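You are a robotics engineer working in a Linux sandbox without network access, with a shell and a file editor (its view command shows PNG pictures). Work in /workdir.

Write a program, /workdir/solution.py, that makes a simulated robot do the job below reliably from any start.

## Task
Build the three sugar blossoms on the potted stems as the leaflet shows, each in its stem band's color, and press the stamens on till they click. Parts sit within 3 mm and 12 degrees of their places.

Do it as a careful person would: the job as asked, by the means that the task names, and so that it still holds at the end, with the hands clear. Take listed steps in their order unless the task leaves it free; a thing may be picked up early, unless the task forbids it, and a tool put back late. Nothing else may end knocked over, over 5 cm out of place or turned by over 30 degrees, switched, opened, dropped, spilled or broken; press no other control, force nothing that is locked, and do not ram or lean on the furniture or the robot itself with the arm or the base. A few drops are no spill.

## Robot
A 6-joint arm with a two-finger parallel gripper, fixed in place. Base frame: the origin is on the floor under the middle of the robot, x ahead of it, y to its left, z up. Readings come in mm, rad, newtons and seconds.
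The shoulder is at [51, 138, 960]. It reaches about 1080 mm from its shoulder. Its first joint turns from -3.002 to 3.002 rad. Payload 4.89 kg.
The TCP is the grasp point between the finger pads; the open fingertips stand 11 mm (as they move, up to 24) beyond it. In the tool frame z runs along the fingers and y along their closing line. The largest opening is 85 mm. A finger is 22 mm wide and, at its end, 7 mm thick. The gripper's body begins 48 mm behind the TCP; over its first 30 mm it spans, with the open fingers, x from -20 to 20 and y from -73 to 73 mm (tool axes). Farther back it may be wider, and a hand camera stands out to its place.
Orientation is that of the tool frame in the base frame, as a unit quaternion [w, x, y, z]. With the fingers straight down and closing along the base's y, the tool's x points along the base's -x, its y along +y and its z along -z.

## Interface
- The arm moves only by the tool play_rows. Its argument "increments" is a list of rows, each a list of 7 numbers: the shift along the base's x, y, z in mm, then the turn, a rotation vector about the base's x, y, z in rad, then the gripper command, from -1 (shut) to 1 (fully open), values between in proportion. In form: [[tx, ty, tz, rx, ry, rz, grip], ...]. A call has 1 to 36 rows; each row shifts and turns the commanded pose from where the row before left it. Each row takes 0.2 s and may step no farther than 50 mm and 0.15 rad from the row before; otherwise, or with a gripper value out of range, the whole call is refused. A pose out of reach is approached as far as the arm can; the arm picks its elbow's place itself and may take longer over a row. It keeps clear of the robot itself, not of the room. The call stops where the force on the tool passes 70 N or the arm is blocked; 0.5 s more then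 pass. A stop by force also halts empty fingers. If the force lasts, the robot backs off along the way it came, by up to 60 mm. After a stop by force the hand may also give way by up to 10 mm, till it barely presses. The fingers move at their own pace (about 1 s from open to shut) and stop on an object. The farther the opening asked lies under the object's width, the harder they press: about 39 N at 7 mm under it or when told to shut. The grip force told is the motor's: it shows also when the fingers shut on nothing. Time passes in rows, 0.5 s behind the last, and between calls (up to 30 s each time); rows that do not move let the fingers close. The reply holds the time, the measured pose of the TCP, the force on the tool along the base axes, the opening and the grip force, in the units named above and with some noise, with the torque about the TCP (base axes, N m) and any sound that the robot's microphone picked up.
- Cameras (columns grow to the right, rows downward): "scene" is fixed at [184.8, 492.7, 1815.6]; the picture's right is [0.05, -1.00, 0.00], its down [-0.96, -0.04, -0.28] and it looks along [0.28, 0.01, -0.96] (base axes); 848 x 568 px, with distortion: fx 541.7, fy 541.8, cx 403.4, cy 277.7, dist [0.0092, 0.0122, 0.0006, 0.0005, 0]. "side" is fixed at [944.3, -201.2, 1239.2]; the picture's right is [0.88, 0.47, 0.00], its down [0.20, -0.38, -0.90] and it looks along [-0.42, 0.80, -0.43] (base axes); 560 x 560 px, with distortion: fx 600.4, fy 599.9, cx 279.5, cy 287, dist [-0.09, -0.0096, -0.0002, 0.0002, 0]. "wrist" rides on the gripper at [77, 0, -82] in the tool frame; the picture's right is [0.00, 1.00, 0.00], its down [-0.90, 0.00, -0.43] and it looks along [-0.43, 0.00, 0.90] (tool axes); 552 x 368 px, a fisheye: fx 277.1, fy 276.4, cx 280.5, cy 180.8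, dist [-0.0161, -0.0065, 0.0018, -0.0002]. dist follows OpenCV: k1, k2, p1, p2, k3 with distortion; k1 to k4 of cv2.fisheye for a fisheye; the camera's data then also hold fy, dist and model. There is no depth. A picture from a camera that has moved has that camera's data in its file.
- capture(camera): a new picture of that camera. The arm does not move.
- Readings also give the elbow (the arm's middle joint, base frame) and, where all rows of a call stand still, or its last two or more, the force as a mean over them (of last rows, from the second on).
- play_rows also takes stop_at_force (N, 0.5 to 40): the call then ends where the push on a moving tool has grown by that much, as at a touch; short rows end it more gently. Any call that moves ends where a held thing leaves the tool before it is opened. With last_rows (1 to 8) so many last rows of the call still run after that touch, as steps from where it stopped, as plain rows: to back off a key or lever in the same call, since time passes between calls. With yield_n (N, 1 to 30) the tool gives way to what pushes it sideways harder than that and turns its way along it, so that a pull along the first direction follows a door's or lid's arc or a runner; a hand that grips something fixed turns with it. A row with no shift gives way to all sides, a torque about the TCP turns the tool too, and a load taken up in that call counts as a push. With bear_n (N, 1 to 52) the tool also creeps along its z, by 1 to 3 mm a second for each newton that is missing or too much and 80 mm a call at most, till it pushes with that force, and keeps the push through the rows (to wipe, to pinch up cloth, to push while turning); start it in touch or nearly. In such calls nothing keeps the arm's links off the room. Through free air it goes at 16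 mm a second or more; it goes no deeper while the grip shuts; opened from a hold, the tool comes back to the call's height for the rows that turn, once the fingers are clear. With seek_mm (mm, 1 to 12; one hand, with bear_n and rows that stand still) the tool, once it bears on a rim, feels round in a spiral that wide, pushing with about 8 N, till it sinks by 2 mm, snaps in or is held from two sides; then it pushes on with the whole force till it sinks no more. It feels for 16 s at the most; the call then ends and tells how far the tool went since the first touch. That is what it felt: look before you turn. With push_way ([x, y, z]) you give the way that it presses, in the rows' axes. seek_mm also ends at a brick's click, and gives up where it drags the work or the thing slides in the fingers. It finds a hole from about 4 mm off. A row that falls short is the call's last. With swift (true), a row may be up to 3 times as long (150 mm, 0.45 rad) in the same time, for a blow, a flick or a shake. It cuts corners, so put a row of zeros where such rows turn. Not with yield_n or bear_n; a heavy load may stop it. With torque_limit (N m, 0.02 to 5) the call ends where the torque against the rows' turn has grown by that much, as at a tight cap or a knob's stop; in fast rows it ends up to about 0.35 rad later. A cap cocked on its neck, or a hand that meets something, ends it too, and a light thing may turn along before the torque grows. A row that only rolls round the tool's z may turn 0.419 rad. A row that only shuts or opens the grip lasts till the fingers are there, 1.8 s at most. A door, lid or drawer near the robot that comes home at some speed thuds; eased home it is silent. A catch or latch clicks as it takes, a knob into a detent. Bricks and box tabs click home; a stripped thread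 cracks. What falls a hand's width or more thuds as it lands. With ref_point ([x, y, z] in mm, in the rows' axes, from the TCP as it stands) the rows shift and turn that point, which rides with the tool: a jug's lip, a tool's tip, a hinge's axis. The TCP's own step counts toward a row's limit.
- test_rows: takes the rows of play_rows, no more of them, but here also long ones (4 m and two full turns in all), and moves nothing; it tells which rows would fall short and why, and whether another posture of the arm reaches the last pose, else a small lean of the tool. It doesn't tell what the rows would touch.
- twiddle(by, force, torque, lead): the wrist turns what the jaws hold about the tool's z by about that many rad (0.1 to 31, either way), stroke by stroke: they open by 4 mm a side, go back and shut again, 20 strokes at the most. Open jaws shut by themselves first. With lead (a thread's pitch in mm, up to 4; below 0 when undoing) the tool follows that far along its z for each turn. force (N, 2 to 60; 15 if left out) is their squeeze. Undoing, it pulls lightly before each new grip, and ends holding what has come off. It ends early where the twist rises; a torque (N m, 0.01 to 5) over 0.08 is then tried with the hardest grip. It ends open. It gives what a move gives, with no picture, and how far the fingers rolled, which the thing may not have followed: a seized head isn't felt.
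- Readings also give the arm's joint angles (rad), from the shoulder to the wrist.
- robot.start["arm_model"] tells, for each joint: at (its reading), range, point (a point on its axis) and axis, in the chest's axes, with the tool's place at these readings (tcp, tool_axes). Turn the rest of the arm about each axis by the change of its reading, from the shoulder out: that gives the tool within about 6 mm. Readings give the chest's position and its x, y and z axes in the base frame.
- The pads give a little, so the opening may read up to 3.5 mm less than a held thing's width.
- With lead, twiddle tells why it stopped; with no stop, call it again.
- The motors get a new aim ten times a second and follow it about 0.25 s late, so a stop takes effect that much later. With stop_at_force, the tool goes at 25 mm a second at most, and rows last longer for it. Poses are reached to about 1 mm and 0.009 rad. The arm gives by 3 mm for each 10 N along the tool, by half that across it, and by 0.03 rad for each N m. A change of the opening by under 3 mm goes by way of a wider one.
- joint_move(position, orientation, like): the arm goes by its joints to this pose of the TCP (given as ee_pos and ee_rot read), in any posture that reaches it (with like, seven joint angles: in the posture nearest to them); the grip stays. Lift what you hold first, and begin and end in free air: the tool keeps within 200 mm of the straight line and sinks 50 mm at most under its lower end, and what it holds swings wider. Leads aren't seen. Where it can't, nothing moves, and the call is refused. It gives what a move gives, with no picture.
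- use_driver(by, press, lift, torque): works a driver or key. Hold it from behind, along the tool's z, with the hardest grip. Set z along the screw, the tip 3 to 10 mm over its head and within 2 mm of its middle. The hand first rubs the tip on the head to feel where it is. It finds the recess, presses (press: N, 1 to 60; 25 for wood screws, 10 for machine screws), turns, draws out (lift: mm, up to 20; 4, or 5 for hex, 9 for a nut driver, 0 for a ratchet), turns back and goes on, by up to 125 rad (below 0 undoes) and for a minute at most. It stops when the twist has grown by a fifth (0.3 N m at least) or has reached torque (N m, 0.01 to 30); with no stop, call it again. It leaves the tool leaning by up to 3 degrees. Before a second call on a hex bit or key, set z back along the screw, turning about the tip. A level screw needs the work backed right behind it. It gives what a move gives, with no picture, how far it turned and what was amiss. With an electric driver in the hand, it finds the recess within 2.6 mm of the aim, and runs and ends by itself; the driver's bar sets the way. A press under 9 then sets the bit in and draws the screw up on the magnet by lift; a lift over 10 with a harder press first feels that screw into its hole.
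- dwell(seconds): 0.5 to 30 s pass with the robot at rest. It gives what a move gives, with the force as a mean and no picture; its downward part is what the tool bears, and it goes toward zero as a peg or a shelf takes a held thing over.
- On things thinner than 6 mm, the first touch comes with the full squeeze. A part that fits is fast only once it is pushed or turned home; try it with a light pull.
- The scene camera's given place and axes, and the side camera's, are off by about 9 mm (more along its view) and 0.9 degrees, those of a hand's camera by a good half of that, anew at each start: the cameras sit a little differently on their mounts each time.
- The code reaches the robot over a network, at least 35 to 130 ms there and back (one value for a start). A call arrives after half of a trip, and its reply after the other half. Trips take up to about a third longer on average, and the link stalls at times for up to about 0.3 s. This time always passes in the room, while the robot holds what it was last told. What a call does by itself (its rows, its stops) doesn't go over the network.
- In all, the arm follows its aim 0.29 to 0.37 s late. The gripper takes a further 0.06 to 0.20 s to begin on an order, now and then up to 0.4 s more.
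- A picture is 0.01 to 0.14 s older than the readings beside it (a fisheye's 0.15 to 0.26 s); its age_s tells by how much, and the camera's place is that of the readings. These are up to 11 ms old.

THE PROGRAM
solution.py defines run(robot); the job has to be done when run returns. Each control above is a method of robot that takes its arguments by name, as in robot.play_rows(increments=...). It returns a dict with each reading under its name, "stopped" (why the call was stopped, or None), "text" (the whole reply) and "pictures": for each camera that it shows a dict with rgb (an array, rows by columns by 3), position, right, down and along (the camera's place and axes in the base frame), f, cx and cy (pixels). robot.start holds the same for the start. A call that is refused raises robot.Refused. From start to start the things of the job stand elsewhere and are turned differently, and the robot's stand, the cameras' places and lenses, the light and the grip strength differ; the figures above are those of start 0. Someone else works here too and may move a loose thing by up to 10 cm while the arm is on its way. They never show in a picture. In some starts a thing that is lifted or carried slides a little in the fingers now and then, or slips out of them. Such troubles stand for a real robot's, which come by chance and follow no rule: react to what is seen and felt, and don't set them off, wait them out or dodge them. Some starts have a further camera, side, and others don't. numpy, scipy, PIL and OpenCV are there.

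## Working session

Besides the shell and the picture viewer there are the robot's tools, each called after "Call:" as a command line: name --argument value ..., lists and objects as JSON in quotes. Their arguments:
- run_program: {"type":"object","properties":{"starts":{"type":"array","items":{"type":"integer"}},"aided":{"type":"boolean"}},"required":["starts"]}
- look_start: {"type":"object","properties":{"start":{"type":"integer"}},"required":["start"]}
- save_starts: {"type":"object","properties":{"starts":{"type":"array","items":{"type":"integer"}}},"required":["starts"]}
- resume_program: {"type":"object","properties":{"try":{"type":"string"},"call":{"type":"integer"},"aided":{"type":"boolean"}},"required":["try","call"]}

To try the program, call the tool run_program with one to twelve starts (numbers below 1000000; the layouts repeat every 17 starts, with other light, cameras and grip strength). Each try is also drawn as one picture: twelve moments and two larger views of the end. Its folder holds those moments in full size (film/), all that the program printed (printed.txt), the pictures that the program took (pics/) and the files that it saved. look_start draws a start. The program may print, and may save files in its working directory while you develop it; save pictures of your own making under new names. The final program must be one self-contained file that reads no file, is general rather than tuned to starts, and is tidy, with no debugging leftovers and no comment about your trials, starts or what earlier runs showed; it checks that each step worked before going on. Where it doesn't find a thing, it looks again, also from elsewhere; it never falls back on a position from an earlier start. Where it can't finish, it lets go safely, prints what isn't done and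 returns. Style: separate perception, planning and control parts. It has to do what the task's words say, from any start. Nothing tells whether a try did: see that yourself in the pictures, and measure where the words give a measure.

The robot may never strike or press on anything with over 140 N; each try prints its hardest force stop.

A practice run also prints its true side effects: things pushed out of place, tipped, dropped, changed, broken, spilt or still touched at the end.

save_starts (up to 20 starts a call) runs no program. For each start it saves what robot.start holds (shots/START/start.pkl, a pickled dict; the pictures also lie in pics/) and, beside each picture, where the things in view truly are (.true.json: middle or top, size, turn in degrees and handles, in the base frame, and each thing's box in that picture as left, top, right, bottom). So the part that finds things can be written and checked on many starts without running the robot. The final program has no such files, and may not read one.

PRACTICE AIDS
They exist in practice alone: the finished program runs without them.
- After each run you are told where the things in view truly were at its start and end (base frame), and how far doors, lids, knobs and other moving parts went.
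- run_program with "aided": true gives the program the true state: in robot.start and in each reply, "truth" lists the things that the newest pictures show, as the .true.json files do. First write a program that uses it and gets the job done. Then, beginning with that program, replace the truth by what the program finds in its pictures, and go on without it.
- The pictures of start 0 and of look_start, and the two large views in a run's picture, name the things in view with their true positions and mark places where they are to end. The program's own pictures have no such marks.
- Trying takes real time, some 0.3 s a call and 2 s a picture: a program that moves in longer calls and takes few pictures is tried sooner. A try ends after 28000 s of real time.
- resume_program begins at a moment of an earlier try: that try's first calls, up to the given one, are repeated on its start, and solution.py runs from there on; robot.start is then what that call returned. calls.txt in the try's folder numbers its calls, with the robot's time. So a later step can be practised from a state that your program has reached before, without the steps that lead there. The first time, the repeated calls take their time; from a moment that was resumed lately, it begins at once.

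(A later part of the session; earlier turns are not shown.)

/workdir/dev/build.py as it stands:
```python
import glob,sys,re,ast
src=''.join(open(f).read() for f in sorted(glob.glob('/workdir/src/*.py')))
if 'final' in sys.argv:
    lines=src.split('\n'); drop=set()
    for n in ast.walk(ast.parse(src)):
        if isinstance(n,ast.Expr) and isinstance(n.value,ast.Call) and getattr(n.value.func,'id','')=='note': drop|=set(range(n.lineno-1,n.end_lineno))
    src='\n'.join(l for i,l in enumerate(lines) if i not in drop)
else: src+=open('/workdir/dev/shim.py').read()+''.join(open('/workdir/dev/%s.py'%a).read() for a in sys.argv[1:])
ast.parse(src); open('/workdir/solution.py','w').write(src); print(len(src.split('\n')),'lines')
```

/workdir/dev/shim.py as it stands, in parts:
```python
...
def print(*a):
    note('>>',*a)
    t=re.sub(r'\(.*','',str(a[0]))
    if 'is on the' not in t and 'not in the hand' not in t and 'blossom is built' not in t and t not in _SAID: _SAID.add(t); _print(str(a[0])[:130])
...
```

Call:
run_program --starts '[102,103,104,105,106,107,108,109]'

```text
start 102: the program ran to its end; ended at 694 s after 518 calls; force stops 0; side effects: none; picture: runs/015_start102/film.png
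truly, at the start (base frame, mm): potted stems middle [557.0, 562.0, 851.0], turned -114.0 degrees; leaf pair middle [684.0, 427.0, 778.0], turned -41.0 degrees; calyx middle [613.0, 379.0, 781.0], turned -41.0 degrees; large petal ring middle [321.0, 802.0, 782.0], turned -44.0 degrees; small petal ring middle [327.0, 678.0, 782.0], turned -44.0 degrees; leaf pair middle [753.0, 369.0, 778.0], turned -41.0 degrees; calyx middle [648.0, 350.0, 781.0], turned -41.0 degrees; large petal ring middle [386.0, 740.0, 782.0], turned -44.0 degrees; small petal ring middle [197.0, 802.0, 782.0], turned -44.0 degrees; leaf pair middle [821.0, 310.0, 778.0], turned -41.0 degrees; calyx middle [682.0, 321.0, 781.0], turned -41.0 degrees; large petal ring middle [256.0, 864.0, 782.0], turned -44.0 degrees; small petal ring middle [262.0, 740.0, 782.0], turned -44.0 degrees; stamen middle [715.0, 290.0, 784.0], turned 139.0 degrees; stamen middle [749.0, 261.0, 784.0], turned 139.0 degrees; stamen middle [783.0, 232.0, 784.0], turned 139.0 degrees
truly, at the end (base frame, mm): potted stems middle [555.0, 561.0, 851.0], turned -112.0 degrees; leaf pair middle [523.0, 493.0, 898.0], turned 67.0 degrees; calyx middle [523.0, 494.0, 907.0], turned 31.0 degrees; large petal ring middle [580.0, 634.0, 909.0], turned -40.0 degrees; small petal ring middle [579.0, 633.0, 915.0], turned -40.0 degrees; leaf pair middle [579.0, 633.0, 888.0], turned 69.0 degrees; calyx middle [579.0, 634.0, 897.0], turned 31.0 degrees; large petal ring middle [570.0, 556.0, 939.0], turned -40.0 degrees; small petal ring middle [569.0, 555.0, 945.0], turned -112.0 degrees; leaf pair middle [570.0, 556.0, 918.0], turned 69.0 degrees; calyx middle [569.0, 557.0, 927.0], turned 32.0 degrees; large petal ring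 middle [524.0, 494.0, 919.0], turned -40.0 degrees; small petal ring middle [523.0, 492.0, 925.0], turned -40.0 degrees; stamen middle [523.0, 492.0, 933.0], turned 173.0 degrees; stamen middle [580.0, 633.0, 923.0], turned 176.0 degrees; stamen middle [570.0, 555.0, 953.0], turned 174.0 degrees
real 680 s, cpu 28 s, 134 pictures

start 103: the program ran to its end; ended at 678 s after 496 calls; force stops 0; side effects: none; picture: runs/015_start103/film.png
truly, at the start (base frame, mm): potted stems middle [480.0, 554.0, 851.0], turned 34.0 degrees; leaf pair middle [651.0, 367.0, 778.0], turned -55.0 degrees; calyx middle [570.0, 338.0, 781.0], turned -55.0 degrees; large petal ring middle [283.0, 701.0, 782.0], turned -47.0 degrees; small petal ring middle [281.0, 577.0, 782.0], turned -47.0 degrees; leaf pair middle [702.0, 293.0, 778.0], turned -55.0 degrees; calyx middle [596.0, 301.0, 781.0], turned -55.0 degrees; large petal ring middle [344.0, 635.0, 782.0], turned -47.0 degrees; small petal ring middle [159.0, 710.0, 782.0], turned -47.0 degrees; leaf pair middle [754.0, 219.0, 778.0], turned -55.0 degrees; calyx middle [622.0, 264.0, 781.0], turned -55.0 degrees; large petal ring middle [222.0, 768.0, 782.0], turned -47.0 degrees; small petal ring middle [220.0, 643.0, 782.0], turned -47.0 degrees; stamen middle [646.0, 226.0, 784.0], turned 125.0 degrees; stamen middle [672.0, 189.0, 784.0], turned 125.0 degrees; stamen middle [698.0, 153.0, 784.0], turned 125.0 degrees
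truly, at the end (base frame, mm): potted stems middle [479.0, 554.0, 851.0], turned 35.0 degrees; leaf pair middle [543.0, 594.0, 898.0], turned 35.0 degrees; calyx middle [543.0, 595.0, 907.0], turned 34.0 degrees; large petal ring middle [420.0, 507.0, 909.0], turned -37.0 degrees; small petal ring middle [419.0, 506.0, 915.0], turned -37.0 degrees; leaf pair middle [420.0, 507.0, 888.0], turned 35.0 degrees; calyx middle [419.0, 508.0, 897.0], turned 34.0 degrees; large petal ring middle [471.0, 568.0, 939.0], turned -37.0 degrees; small petal ring middle [469.0, 567.0, 945.0], turned -107.0 degrees; leaf pair middle [470.0, 567.0, 918.0], turned 35.0 degrees; calyx middle [471.0, 568.0, 927.0], turned -37.0 degrees; large petal ring middle [545.0, 594.0, 919.0], turned -110.0 degrees; small petal ring middle [543.0, 593.0, 925.0], turned -37.0 degrees; stamen middle [544.0, 594.0, 933.0], turned 166.0 degrees; stamen middle [419.0, 507.0, 923.0], turned 164.0 degrees; stamen middle [470.0, 567.0, 953.0], turned 165.0 degrees
real 683 s, cpu 28 s, 134 pictures

start 104: the program ran to its end; ended at 717 s after 477 calls; force stops 0; side effects: none; picture: runs/015_start104/film.png
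truly, at the start (base frame, mm): potted stems middle [533.0, 680.0, 851.0], turned 130.0 degrees; leaf pair middle [587.0, 475.0, 778.0], turned -34.0 degrees; calyx middle [522.0, 419.0, 781.0], turned -34.0 degrees; large petal ring middle [290.0, 815.0, 782.0], turned -41.0 degrees; small petal ring middle [300.0, 691.0, 782.0], turned -41.0 degrees; leaf pair middle [661.0, 425.0, 778.0], turned -34.0 degrees; calyx middle [559.0, 394.0, 781.0], turned -34.0 degrees; large petal ring middle [357.0, 755.0, 782.0], turned -41.0 degrees; small petal ring middle [165.0, 810.0, 782.0], turned -41.0 degrees; leaf pair middle [736.0, 376.0, 778.0], turned -34.0 degrees; calyx middle [597.0, 369.0, 781.0], turned -34.0 degrees; large petal ring middle [222.0, 874.0, 782.0], turned -41.0 degrees; small petal ring middle [233.0, 751.0, 782.0], turned -41.0 degrees; stamen middle [634.0, 343.0, 784.0], turned 146.0 degrees; stamen middle [671.0, 318.0, 784.0], turned 146.0 degrees; stamen middle [708.0, 293.0, 784.0], turned 146.0 degrees
truly, at the end (base frame, mm): potted stems middle [533.0, 680.0, 851.0], turned 129.0 degrees; leaf pair middle [488.0, 741.0, 898.0], turned 130.0 degrees; calyx middle [487.0, 742.0, 907.0], turned 57.0 degrees; large petal ring middle [585.0, 624.0, 909.0], turned -87.0 degrees; small petal ring middle [583.0, 624.0, 915.0], turned -87.0 degrees; leaf pair middle [584.0, 623.0, 888.0], turned 130.0 degrees; calyx middle [585.0, 625.0, 897.0], turned -15.0 degrees; large petal ring middle [522.0, 670.0, 939.0], turned -88.0 degrees; small petal ring middle [520.0, 670.0, 945.0], turned -88.0 degrees; leaf pair middle [520.0, 670.0, 918.0], turned 129.0 degrees; calyx middle [521.0, 671.0, 927.0], turned -14.0 degrees; large petal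 ring middle [489.0, 741.0, 919.0], turned -87.0 degrees; small petal ring middle [488.0, 741.0, 925.0], turned -87.0 degrees; stamen middle [488.0, 741.0, 933.0], turned 156.0 degrees; stamen middle [584.0, 624.0, 923.0], turned 156.0 degrees; stamen middle [521.0, 670.0, 953.0], turned 156.0 degrees
real 701 s, cpu 30 s, 134 pictures

start 105: the program ran to its end; ended at 693 s after 494 calls; force stops 0; side effects: none; picture: runs/015_start105/film.png
truly, at the start (base frame, mm): potted stems middle [518.0, 578.0, 851.0], turned 18.0 degrees; leaf pair middle [626.0, 449.0, 778.0], turned -50.0 degrees; calyx middle [548.0, 413.0, 781.0], turned -50.0 degrees; large petal ring middle [271.0, 831.0, 782.0], turned -52.0 degrees; small petal ring middle [259.0, 707.0, 782.0], turned -52.0 degrees; leaf pair middle [684.0, 379.0, 778.0], turned -50.0 degrees; calyx middle [577.0, 378.0, 781.0], turned -50.0 degrees; large petal ring middle [326.0, 760.0, 782.0], turned -52.0 degrees; small petal ring middle [148.0, 849.0, 782.0], turned -52.0 degrees; leaf pair middle [741.0, 310.0, 778.0], turned -50.0 degrees; calyx middle [606.0, 344.0, 781.0], turned -50.0 degrees; large petal ring middle [216.0, 902.0, 782.0], turned -52.0 degrees; small petal ring middle [203.0, 778.0, 782.0], turned -52.0 degrees; stamen middle [633.0, 308.0, 784.0], turned 130.0 degrees; stamen middle [662.0, 274.0, 784.0], turned 130.0 degrees; stamen middle [691.0, 239.0, 784.0], turned 130.0 degrees
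truly, at the end (base frame, mm): potted stems middle [518.0, 578.0, 851.0], turned 18.0 degrees; leaf pair middle [592.0, 598.0, 898.0], turned 17.0 degrees; calyx middle [591.0, 598.0, 907.0], turned 18.0 degrees; large petal ring middle [448.0, 551.0, 909.0], turned -54.0 degrees; small petal ring middle [446.0, 551.0, 915.0], turned -55.0 degrees; leaf pair middle [447.0, 551.0, 888.0], turned 17.0 degrees; calyx middle [447.0, 552.0, 897.0], turned 18.0 degrees; large petal ring middle [515.0, 594.0, 939.0], turned -55.0 degrees; small petal ring middle [513.0, 593.0, 945.0], turned -55.0 degrees; leaf pair middle [514.0, 593.0, 918.0], turned 17.0 degrees; calyx middle [513.0, 594.0, 927.0], turned 17.0 degrees; large petal ring middle [592.0, 597.0, 919.0], turned -54.0 degrees; small petal ring middle [591.0, 597.0, 925.0], turned -54.0 degrees; stamen middle [592.0, 597.0, 933.0], turned 147.0 degrees; stamen middle [447.0, 551.0, 923.0], turned 145.0 degrees; stamen middle [513.0, 593.0, 953.0], turned 147.0 degrees
real 667 s, cpu 29 s, 134 pictures

start 106: the program ran to its end; ended at 756 s after 548 calls; force stops 0; side effects: none; picture: runs/015_start106/film.png
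truly, at the start (base frame, mm): potted stems middle [471.0, 596.0, 851.0], turned -10.0 degrees; leaf pair middle [543.0, 435.0, 778.0], turned -34.0 degrees; calyx middle [479.0, 378.0, 781.0], turned -34.0 degrees; large petal ring middle [279.0, 776.0, 782.0], turned -48.0 degrees; small petal ring middle [276.0, 652.0, 782.0], turned -48.0 degrees; leaf pair middle [618.0, 385.0, 778.0], turned -34.0 degrees; calyx middle [516.0, 353.0, 781.0], turned -34.0 degrees; large petal ring middle [339.0, 710.0, 782.0], turned -48.0 degrees; small petal ring middle [155.0, 785.0, 782.0], turned -48.0 degrees; leaf pair middle [693.0, 335.0, 778.0], turned -34.0 degrees; calyx middle [553.0, 328.0, 781.0], turned -34.0 degrees; large petal ring middle [218.0, 843.0, 782.0], turned -48.0 degrees; small petal ring middle [215.0, 718.0, 782.0], turned -48.0 degrees; stamen middle [590.0, 302.0, 784.0], turned 146.0 degrees; stamen middle [628.0, 278.0, 784.0], turned 146.0 degrees; stamen middle [665.0, 253.0, 784.0], turned 146.0 degrees
truly, at the end (base frame, mm): potted stems middle [473.0, 596.0, 851.0], turned -10.0 degrees; leaf pair middle [546.0, 578.0, 898.0], turned -11.0 degrees; calyx middle [546.0, 580.0, 907.0], turned -11.0 degrees; large petal ring middle [398.0, 605.0, 909.0], turned -82.0 degrees; small petal ring middle [397.0, 605.0, 915.0], turned -81.0 degrees; leaf pair middle [398.0, 605.0, 888.0], turned -10.0 degrees; calyx middle [398.0, 606.0, 897.0], turned -10.0 degrees; large petal ring middle [476.0, 611.0, 939.0], turned -82.0 degrees; small petal ring middle [475.0, 611.0, 945.0], turned -81.0 degrees; leaf pair middle [475.0, 611.0, 918.0], turned -10.0 degrees; calyx middle [475.0, 613.0, 927.0], turned -10.0 degrees; large petal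 ring middle [548.0, 578.0, 919.0], turned -82.0 degrees; small petal ring middle [546.0, 578.0, 925.0], turned -82.0 degrees; stamen middle [547.0, 579.0, 933.0], turned 172.0 degrees; stamen middle [397.0, 605.0, 923.0], turned 173.0 degrees; stamen middle [475.0, 612.0, 953.0], turned 174.0 degrees
Trying again: the green leaf pair met the spindle's tip.
real 751 s, cpu 30 s, 137 pictures

start 107: the program ran to its end; ended at 682 s after 483 calls; force stops 0; side effects: none; picture: runs/015_start107/film.png
truly, at the start (base frame, mm): potted stems middle [613.0, 706.0, 851.0], turned 109.0 degrees; leaf pair middle [737.0, 573.0, 778.0], turned -47.0 degrees; calyx middle [662.0, 533.0, 781.0], turned -47.0 degrees; large petal ring middle [404.0, 875.0, 782.0], turned -45.0 degrees; small petal ring middle [407.0, 751.0, 782.0], turned -45.0 degrees; leaf pair middle [799.0, 507.0, 778.0], turned -47.0 degrees; calyx middle [692.0, 500.0, 781.0], turned -47.0 degrees; large petal ring middle [468.0, 811.0, 782.0], turned -45.0 degrees; small petal ring middle [279.0, 878.0, 782.0], turned -45.0 degrees; leaf pair middle [860.0, 441.0, 778.0], turned -47.0 degrees; calyx middle [723.0, 467.0, 781.0], turned -47.0 degrees; large petal ring middle [340.0, 938.0, 782.0], turned -45.0 degrees; small petal ring middle [343.0, 814.0, 782.0], turned -45.0 degrees; stamen middle [753.0, 433.0, 784.0], turned 133.0 degrees; stamen middle [783.0, 400.0, 784.0], turned 133.0 degrees; stamen middle [814.0, 367.0, 784.0], turned 133.0 degrees
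truly, at the end (base frame, mm): potted stems middle [613.0, 706.0, 851.0], turned 109.0 degrees; leaf pair middle [591.0, 779.0, 898.0], turned -71.0 degrees; calyx middle [592.0, 778.0, 907.0], turned -107.0 degrees; large petal ring middle [643.0, 636.0, 909.0], turned -36.0 degrees; small petal ring middle [642.0, 635.0, 915.0], turned -36.0 degrees; leaf pair middle [642.0, 636.0, 888.0], turned 110.0 degrees; calyx middle [641.0, 636.0, 897.0], turned 38.0 degrees; large petal ring middle [599.0, 702.0, 939.0], turned -35.0 degrees; small petal ring middle [597.0, 701.0, 945.0], turned -31.0 degrees; leaf pair middle [598.0, 701.0, 918.0], turned 109.0 degrees; calyx middle [599.0, 702.0, 927.0], turned -34.0 degrees; large petal ring middle [592.0, 780.0, 919.0], turned -35.0 degrees; small petal ring middle [591.0, 779.0, 925.0], turned -35.0 degrees; stamen middle [591.0, 779.0, 933.0], turned 133.0 degrees; stamen middle [642.0, 636.0, 923.0], turned 136.0 degrees; stamen middle [598.0, 701.0, 953.0], turned -173.0 degrees
real 678 s, cpu 30 s, 134 pictures

start 108: the program ran to its end; ended at 708 s after 514 calls; force stops 0; side effects: none; picture: runs/015_start108/film.png
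truly, at the start (base frame, mm): potted stems middle [530.0, 706.0, 851.0], turned -121.0 degrees; leaf pair middle [648.0, 629.0, 778.0], turned -48.0 degrees; calyx middle [572.0, 590.0, 781.0], turned -48.0 degrees; large petal ring middle [363.0, 887.0, 782.0], turned -51.0 degrees; small petal ring middle [353.0, 764.0, 782.0], turned -51.0 degrees; leaf pair middle [709.0, 562.0, 778.0], turned -48.0 degrees; calyx middle [602.0, 556.0, 781.0], turned -48.0 degrees; large petal ring middle [419.0, 818.0, 782.0], turned -51.0 degrees; small petal ring middle [239.0, 903.0, 782.0], turned -51.0 degrees; leaf pair middle [769.0, 496.0, 778.0], turned -48.0 degrees; calyx middle [632.0, 523.0, 781.0], turned -48.0 degrees; large petal ring middle [306.0, 957.0, 782.0], turned -51.0 degrees; small petal ring middle [296.0, 833.0, 782.0], turned -51.0 degrees; stamen middle [662.0, 489.0, 784.0], turned 132.0 degrees; stamen middle [692.0, 456.0, 784.0], turned 132.0 degrees; stamen middle [723.0, 423.0, 784.0], turned 132.0 degrees
truly, at the end (base frame, mm): potted stems middle [530.0, 706.0, 851.0], turned -121.0 degrees; leaf pair middle [487.0, 643.0, 898.0], turned -122.0 degrees; calyx middle [489.0, 643.0, 907.0], turned -121.0 degrees; large petal ring middle [567.0, 773.0, 909.0], turned -49.0 degrees; small petal ring middle [566.0, 772.0, 915.0], turned -49.0 degrees; leaf pair middle [566.0, 772.0, 888.0], turned 59.0 degrees; calyx middle [565.0, 774.0, 897.0], turned 24.0 degrees; large petal ring middle [544.0, 698.0, 939.0], turned -50.0 degrees; small petal ring middle [543.0, 697.0, 945.0], turned -51.0 degrees; leaf pair middle [543.0, 697.0, 918.0], turned 58.0 degrees; calyx middle [544.0, 698.0, 927.0], turned -50.0 degrees; large petal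 ring middle [488.0, 644.0, 919.0], turned -54.0 degrees; small petal ring middle [487.0, 643.0, 925.0], turned -54.0 degrees; stamen middle [487.0, 643.0, 933.0], turned 162.0 degrees; stamen middle [566.0, 773.0, 923.0], turned 161.0 degrees; stamen middle [544.0, 698.0, 953.0], turned 165.0 degrees
real 721 s, cpu 30 s, 134 pictures

start 109: the program ran to its end; ended at 689 s after 491 calls; force stops 0; side effects: none; picture: runs/015_start109/film.png
truly, at the start (base frame, mm): potted stems middle [509.0, 693.0, 851.0], turned 47.0 degrees; leaf pair middle [569.0, 575.0, 778.0], turned -39.0 degrees; calyx middle [500.0, 524.0, 781.0], turned -39.0 degrees; large petal ring middle [317.0, 888.0, 782.0], turned -44.0 degrees; small petal ring middle [321.0, 764.0, 782.0], turned -44.0 degrees; leaf pair middle [639.0, 519.0, 778.0], turned -39.0 degrees; calyx middle [535.0, 496.0, 781.0], turned -39.0 degrees; large petal ring middle [381.0, 825.0, 782.0], turned -44.0 degrees; small petal ring middle [193.0, 889.0, 782.0], turned -44.0 degrees; leaf pair middle [710.0, 463.0, 778.0], turned -39.0 degrees; calyx middle [570.0, 468.0, 781.0], turned -39.0 degrees; large petal ring middle [252.0, 951.0, 782.0], turned -44.0 degrees; small petal ring middle [257.0, 826.0, 782.0], turned -44.0 degrees; stamen middle [605.0, 439.0, 784.0], turned 141.0 degrees; stamen middle [640.0, 411.0, 784.0], turned 141.0 degrees; stamen middle [675.0, 383.0, 784.0], turned 141.0 degrees
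truly, at the end (base frame, mm): potted stems middle [508.0, 693.0, 851.0], turned 48.0 degrees; leaf pair middle [561.0, 747.0, 898.0], turned -132.0 degrees; calyx middle [563.0, 747.0, 907.0], turned -95.0 degrees; large petal ring middle [460.0, 634.0, 909.0], turned -24.0 degrees; small petal ring middle [460.0, 633.0, 915.0], turned -25.0 degrees; leaf pair middle [461.0, 634.0, 888.0], turned 48.0 degrees; calyx middle [460.0, 635.0, 897.0], turned 48.0 degrees; large petal ring middle [496.0, 705.0, 939.0], turned -24.0 degrees; small petal ring middle [495.0, 704.0, 945.0], turned -95.0 degrees; leaf pair middle [496.0, 704.0, 918.0], turned 48.0 degrees; calyx middle [497.0, 706.0, 927.0], turned -21.0 degrees; large petal ring middle [563.0, 747.0, 919.0], turned -95.0 degrees; small petal ring middle [561.0, 747.0, 925.0], turned -97.0 degrees; stamen middle [562.0, 747.0, 933.0], turned 126.0 degrees; stamen middle [460.0, 634.0, 923.0], turned 177.0 degrees; stamen middle [496.0, 704.0, 953.0], turned 178.0 degrees
real 677 s, cpu 29 s, 134 pictures
```

```bash
cd /workdir; n=$(grep -n "met the spindle" runs/015_start106/notes.txt | head -1 | cut -d: -f1); sed -n "$((n-24)),$((n+22))p" runs/015_start106/notes.txt | cut -c1-170; grep -c "snap" runs/015*/notes.txt
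```

```text
16 t29 discover board of greens 0.71 [594.   350.79 750.  ] -34.00
16 t29 confirm board of greens edge 0.43 571.57 colour 0.79 1.00 [595.23 349.86 749.18] -33.56
16 t29 discover board of petals 0.85 [246.   748.29 750.  ] -48.00
16 t29 confirm board of petals edge 0.43 462.91 colour 0.84 1.00 [247.43 746.68 749.49] -47.64
20 t38 confirm board of petals edge 0.48 794.08 colour 0.85 1.00 [247.44 746.7  749.47] -47.69
24 t46 confirm board of greens edge 0.46 808.52 colour 0.85 1.00 [595.36 349.28 749.22] -33.63
24 t46 bands ('purple', 'pink', 'white') ['purple', 'white', 'pink', 'pink', 'purple', 'white']
24 t46 grip cost 1.98
24 t46 pick green leaf pair True yaw -33.63 pitch 0.00 rel 0.00 74.00 85.00
26 t51 confirm board of greens edge 0.46 412.07 colour 0.81 1.00 [595.32 349.37 749.21] -33.65
28 t55 part green leaf pair edge 0.51 224.79 colour 0.77 1.00 moved [ 0.19 -0.27  0.42] -0.09 [0.51 0.19 0.13 0.12 0.12 0.11 0.11 0.13 0.33]
33 t61 gripped 73.60 10.20 [-0.34 -0.17  1.18] [0.69 0.23 0.37]
34 t61 held green leaf pair True edge 0.37 [0.37] [-0.05  0.25 -0.03 -0.76 -0.1  -0.02]
40 t69 held green leaf pair False edge 0.52 [0.52 0.52 0.09 0.04 0.52] [ 0.04  0.03  0.05 -0.05  2.12 -0.15]
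40 t69 confirm pot edge 0.57 323.57 colour 0.89 0.27 [471.36 591.57 749.69] -9.84
42 t72 held green leaf pair False edge 0.49 [0.49 0.49 0.08 0.04 0.49] [ 0.02 -0.   -0.07  0.11 -0.55  0.22]
42 t72 stays pot 0.49 302.07 [0.09 0.   0.05]
42 t72 spindle 0 edge 0.55 244.18 moved [ 0.05  0.06 -0.05] [0.07 0.03 0.14]
45 t76 probe [-0.16  1.15 -1.67] [ 0.   -0.3  -0.01]
46 t78 probe [-0.46  1.25 -3.57] [ 0.57 -0.59  0.42]
47 t80 probe [-0.66  0.95 -4.17] [ 0.24 -0.86  0.61]
48 t81 probe [-0.06  2.15 -5.37] [ 2.56 -1.42  2.23]
52 t86 probe [-0.31 -0.37 -1.87] [-0.32 -0.04  1.  ]
53 t87 probe [ 0.09 -0.27 -1.97] [-0.12 -0.35  5.75]
54 t88 >> Trying again: the green leaf pair met the spindle's tip.
59 t93 held green leaf pair False edge 0.51 [0.51 0.51 0.09 0.04 0.51] [ 0.02  0.    0.02 -0.16  0.62 -0.31]
59 t93 confirm pot edge 0.58 318.76 colour 0.88 0.27 [471.8  591.93 749.66] -8.68
61 t96 held green leaf pair False edge 0.50 [0.5  0.5  0.08 0.05 0.5 ] [ 0.01 -0.01 -0.06  0.1  -0.62  0.2 ]
61 t96 stays pot 0.48 301.97 [ 0.28 -0.13 -0.02]
61 t96 spindle 0 edge 0.53 244.96 moved [ 0.06 -0.05  0.11] [0.07 0.03 0.15]
65 t101 probe [ 0.12  0.05 -1.88] [ 0.01 -0.02 -0.27]
66 t102 probe [ 0.22  0.05 -3.88] [ 0.06 -0.01 -0.32]
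67 t104 probe [ 0.32 -0.15 -4.88] [-0.15 -0.1   0.05]
68 t105 probe [ 0.02 -0.15 -6.18] [0.29 0.12 0.  ]
68 t105 lead [0. 0. 0.] Placing(cost=np.float64(0.7269479538889294), spin=np.float64(0.0), rise=np.float64(0.8))
69 t109 lowered [1.02 0.55 1.12] [-0.18  0.16 -0.02] None
70 t109 stays pot 0.40 324.48 [ 0.34 -0.35  0.44]
75 t116 confirm pot edge 0.47 350.21 colour 0.88 0.63 [472.35 591.59 749.66] -8.24
75 t116 part green leaf pair edge 0.55 114.95 colour 0.84 0.95 moved [0.24 0.14 0.12] -0.50 [0.55 0.26 0.14 0.13 0.12 0.12 0.12 0.15 0.5 ]
75 t116 >> The green leaf pair is on the purple stem.
75 t116 grip cost 2.01
75 t116 pick green leaf pair True yaw -33.65 pitch 0.00 rel 0.00 74.00 85.00
77 t119 confirm board of greens edge 0.44 360.62 colour 0.78 1.00 [595.51 348.96 749.19] -33.65
79 t123 part green leaf pair edge 0.51 224.43 colour 0.86 1.00 moved [0.21 0.19 0.52] -0.00 [0.51 0.24 0.14 0.13 0.13 0.13 0.13 0.13 0.2 ]
84 t129 gripped 73.60 10.70 [-0.04 -0.01  0.16] [-0.04  0.61  0.28]
85 t129 held green leaf pair True edge 0.36 [0.36] [-0.28  0.24 -0.05 -0.77 -0.52  0.14]
91 t138 held green leaf pair False edge 0.47 [0.47 0.47 0.11 0.03 0.47] [ 0.05  0.06  0.06 -0.08  2.29 -0.11]
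runs/015_start102/notes.txt:3
runs/015_start103/notes.txt:3
runs/015_start104/notes.txt:3
runs/015_start105/notes.txt:3
runs/015_start106/notes.txt:3
runs/015_start107/notes.txt:3
runs/015_start108/notes.txt:3
runs/015_start109/notes.txt:3
```

View /workdir/runs/015_start108/film.png

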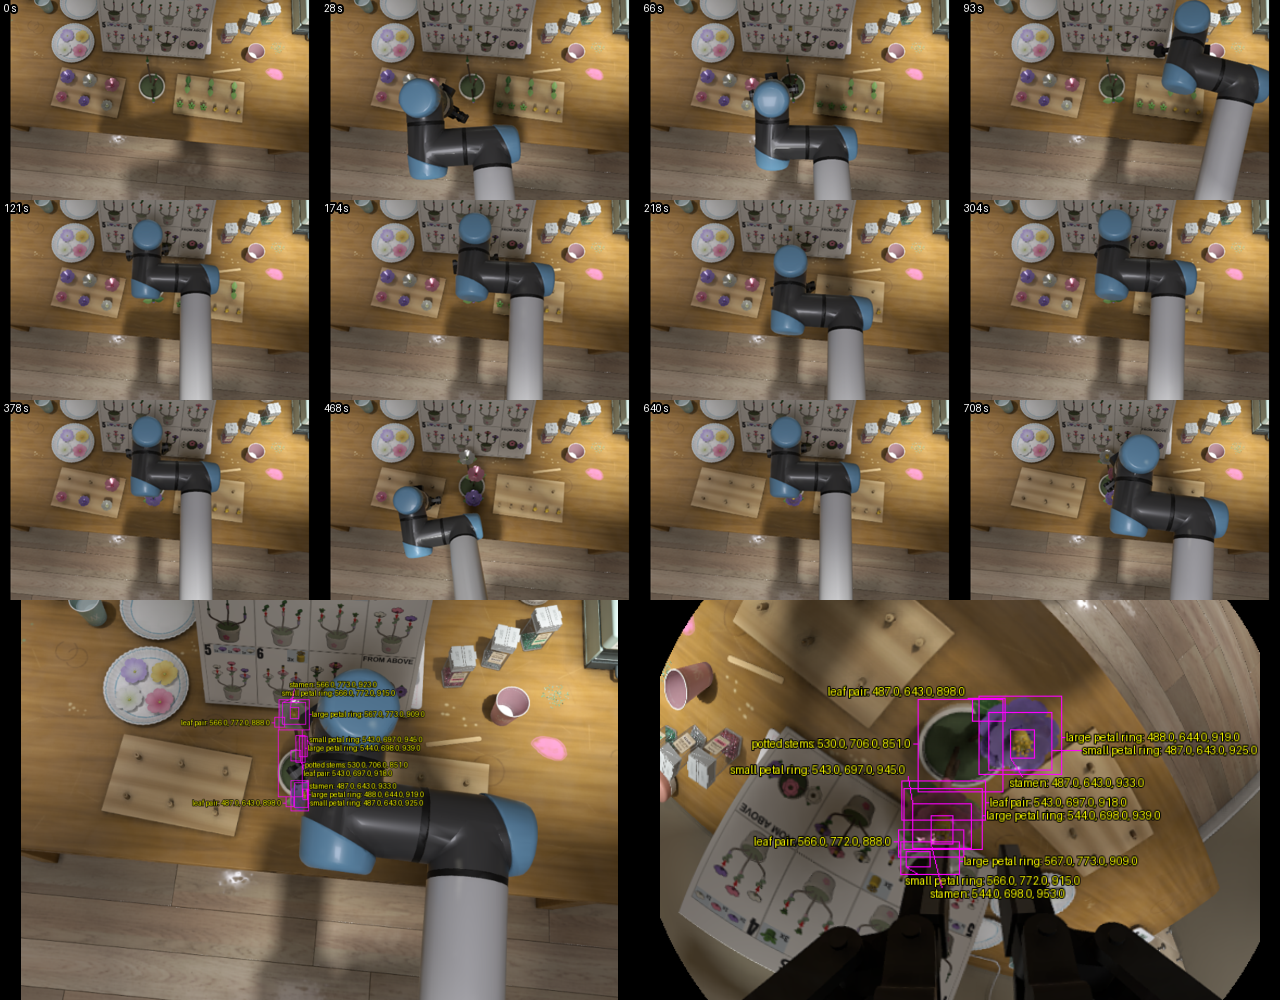

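```bash
cd /workdir; cp -r src /tmp/src_v4; python dev/build.py x_inject; python - <<'E'
import re,glob,numpy as np
A=[]
for f in sorted(glob.glob('/workdir/runs/015*/notes.txt')):
    for l in open(f):
        m=re.match(r'\d+ t\d+ probe \[(.*?)\] \[(.*?)\]',l)
        if m: A.append(np.array((m[1]+' '+m[2]).split(),float))
A=np.array(A); e=np.linalg.norm(A[:,:2],axis=1); f=np.linalg.norm(A[:,3:5],axis=1)
print(len(A),'lateral error',np.percentile(e,[50,75,90,97,100]).round(2),'side force',np.percentile(f,[50,75,90,97,100]).round(2),'z force',np.percentile(A[:,5],[50,90,97,100]).round(2))
E
```

```text
2070 lines
486 lateral error [0.49 0.7  0.98 1.21 2.15] side force [0.22 0.33 0.65 1.31 2.93] z force [-0.02  0.31  0.92  5.75]
```

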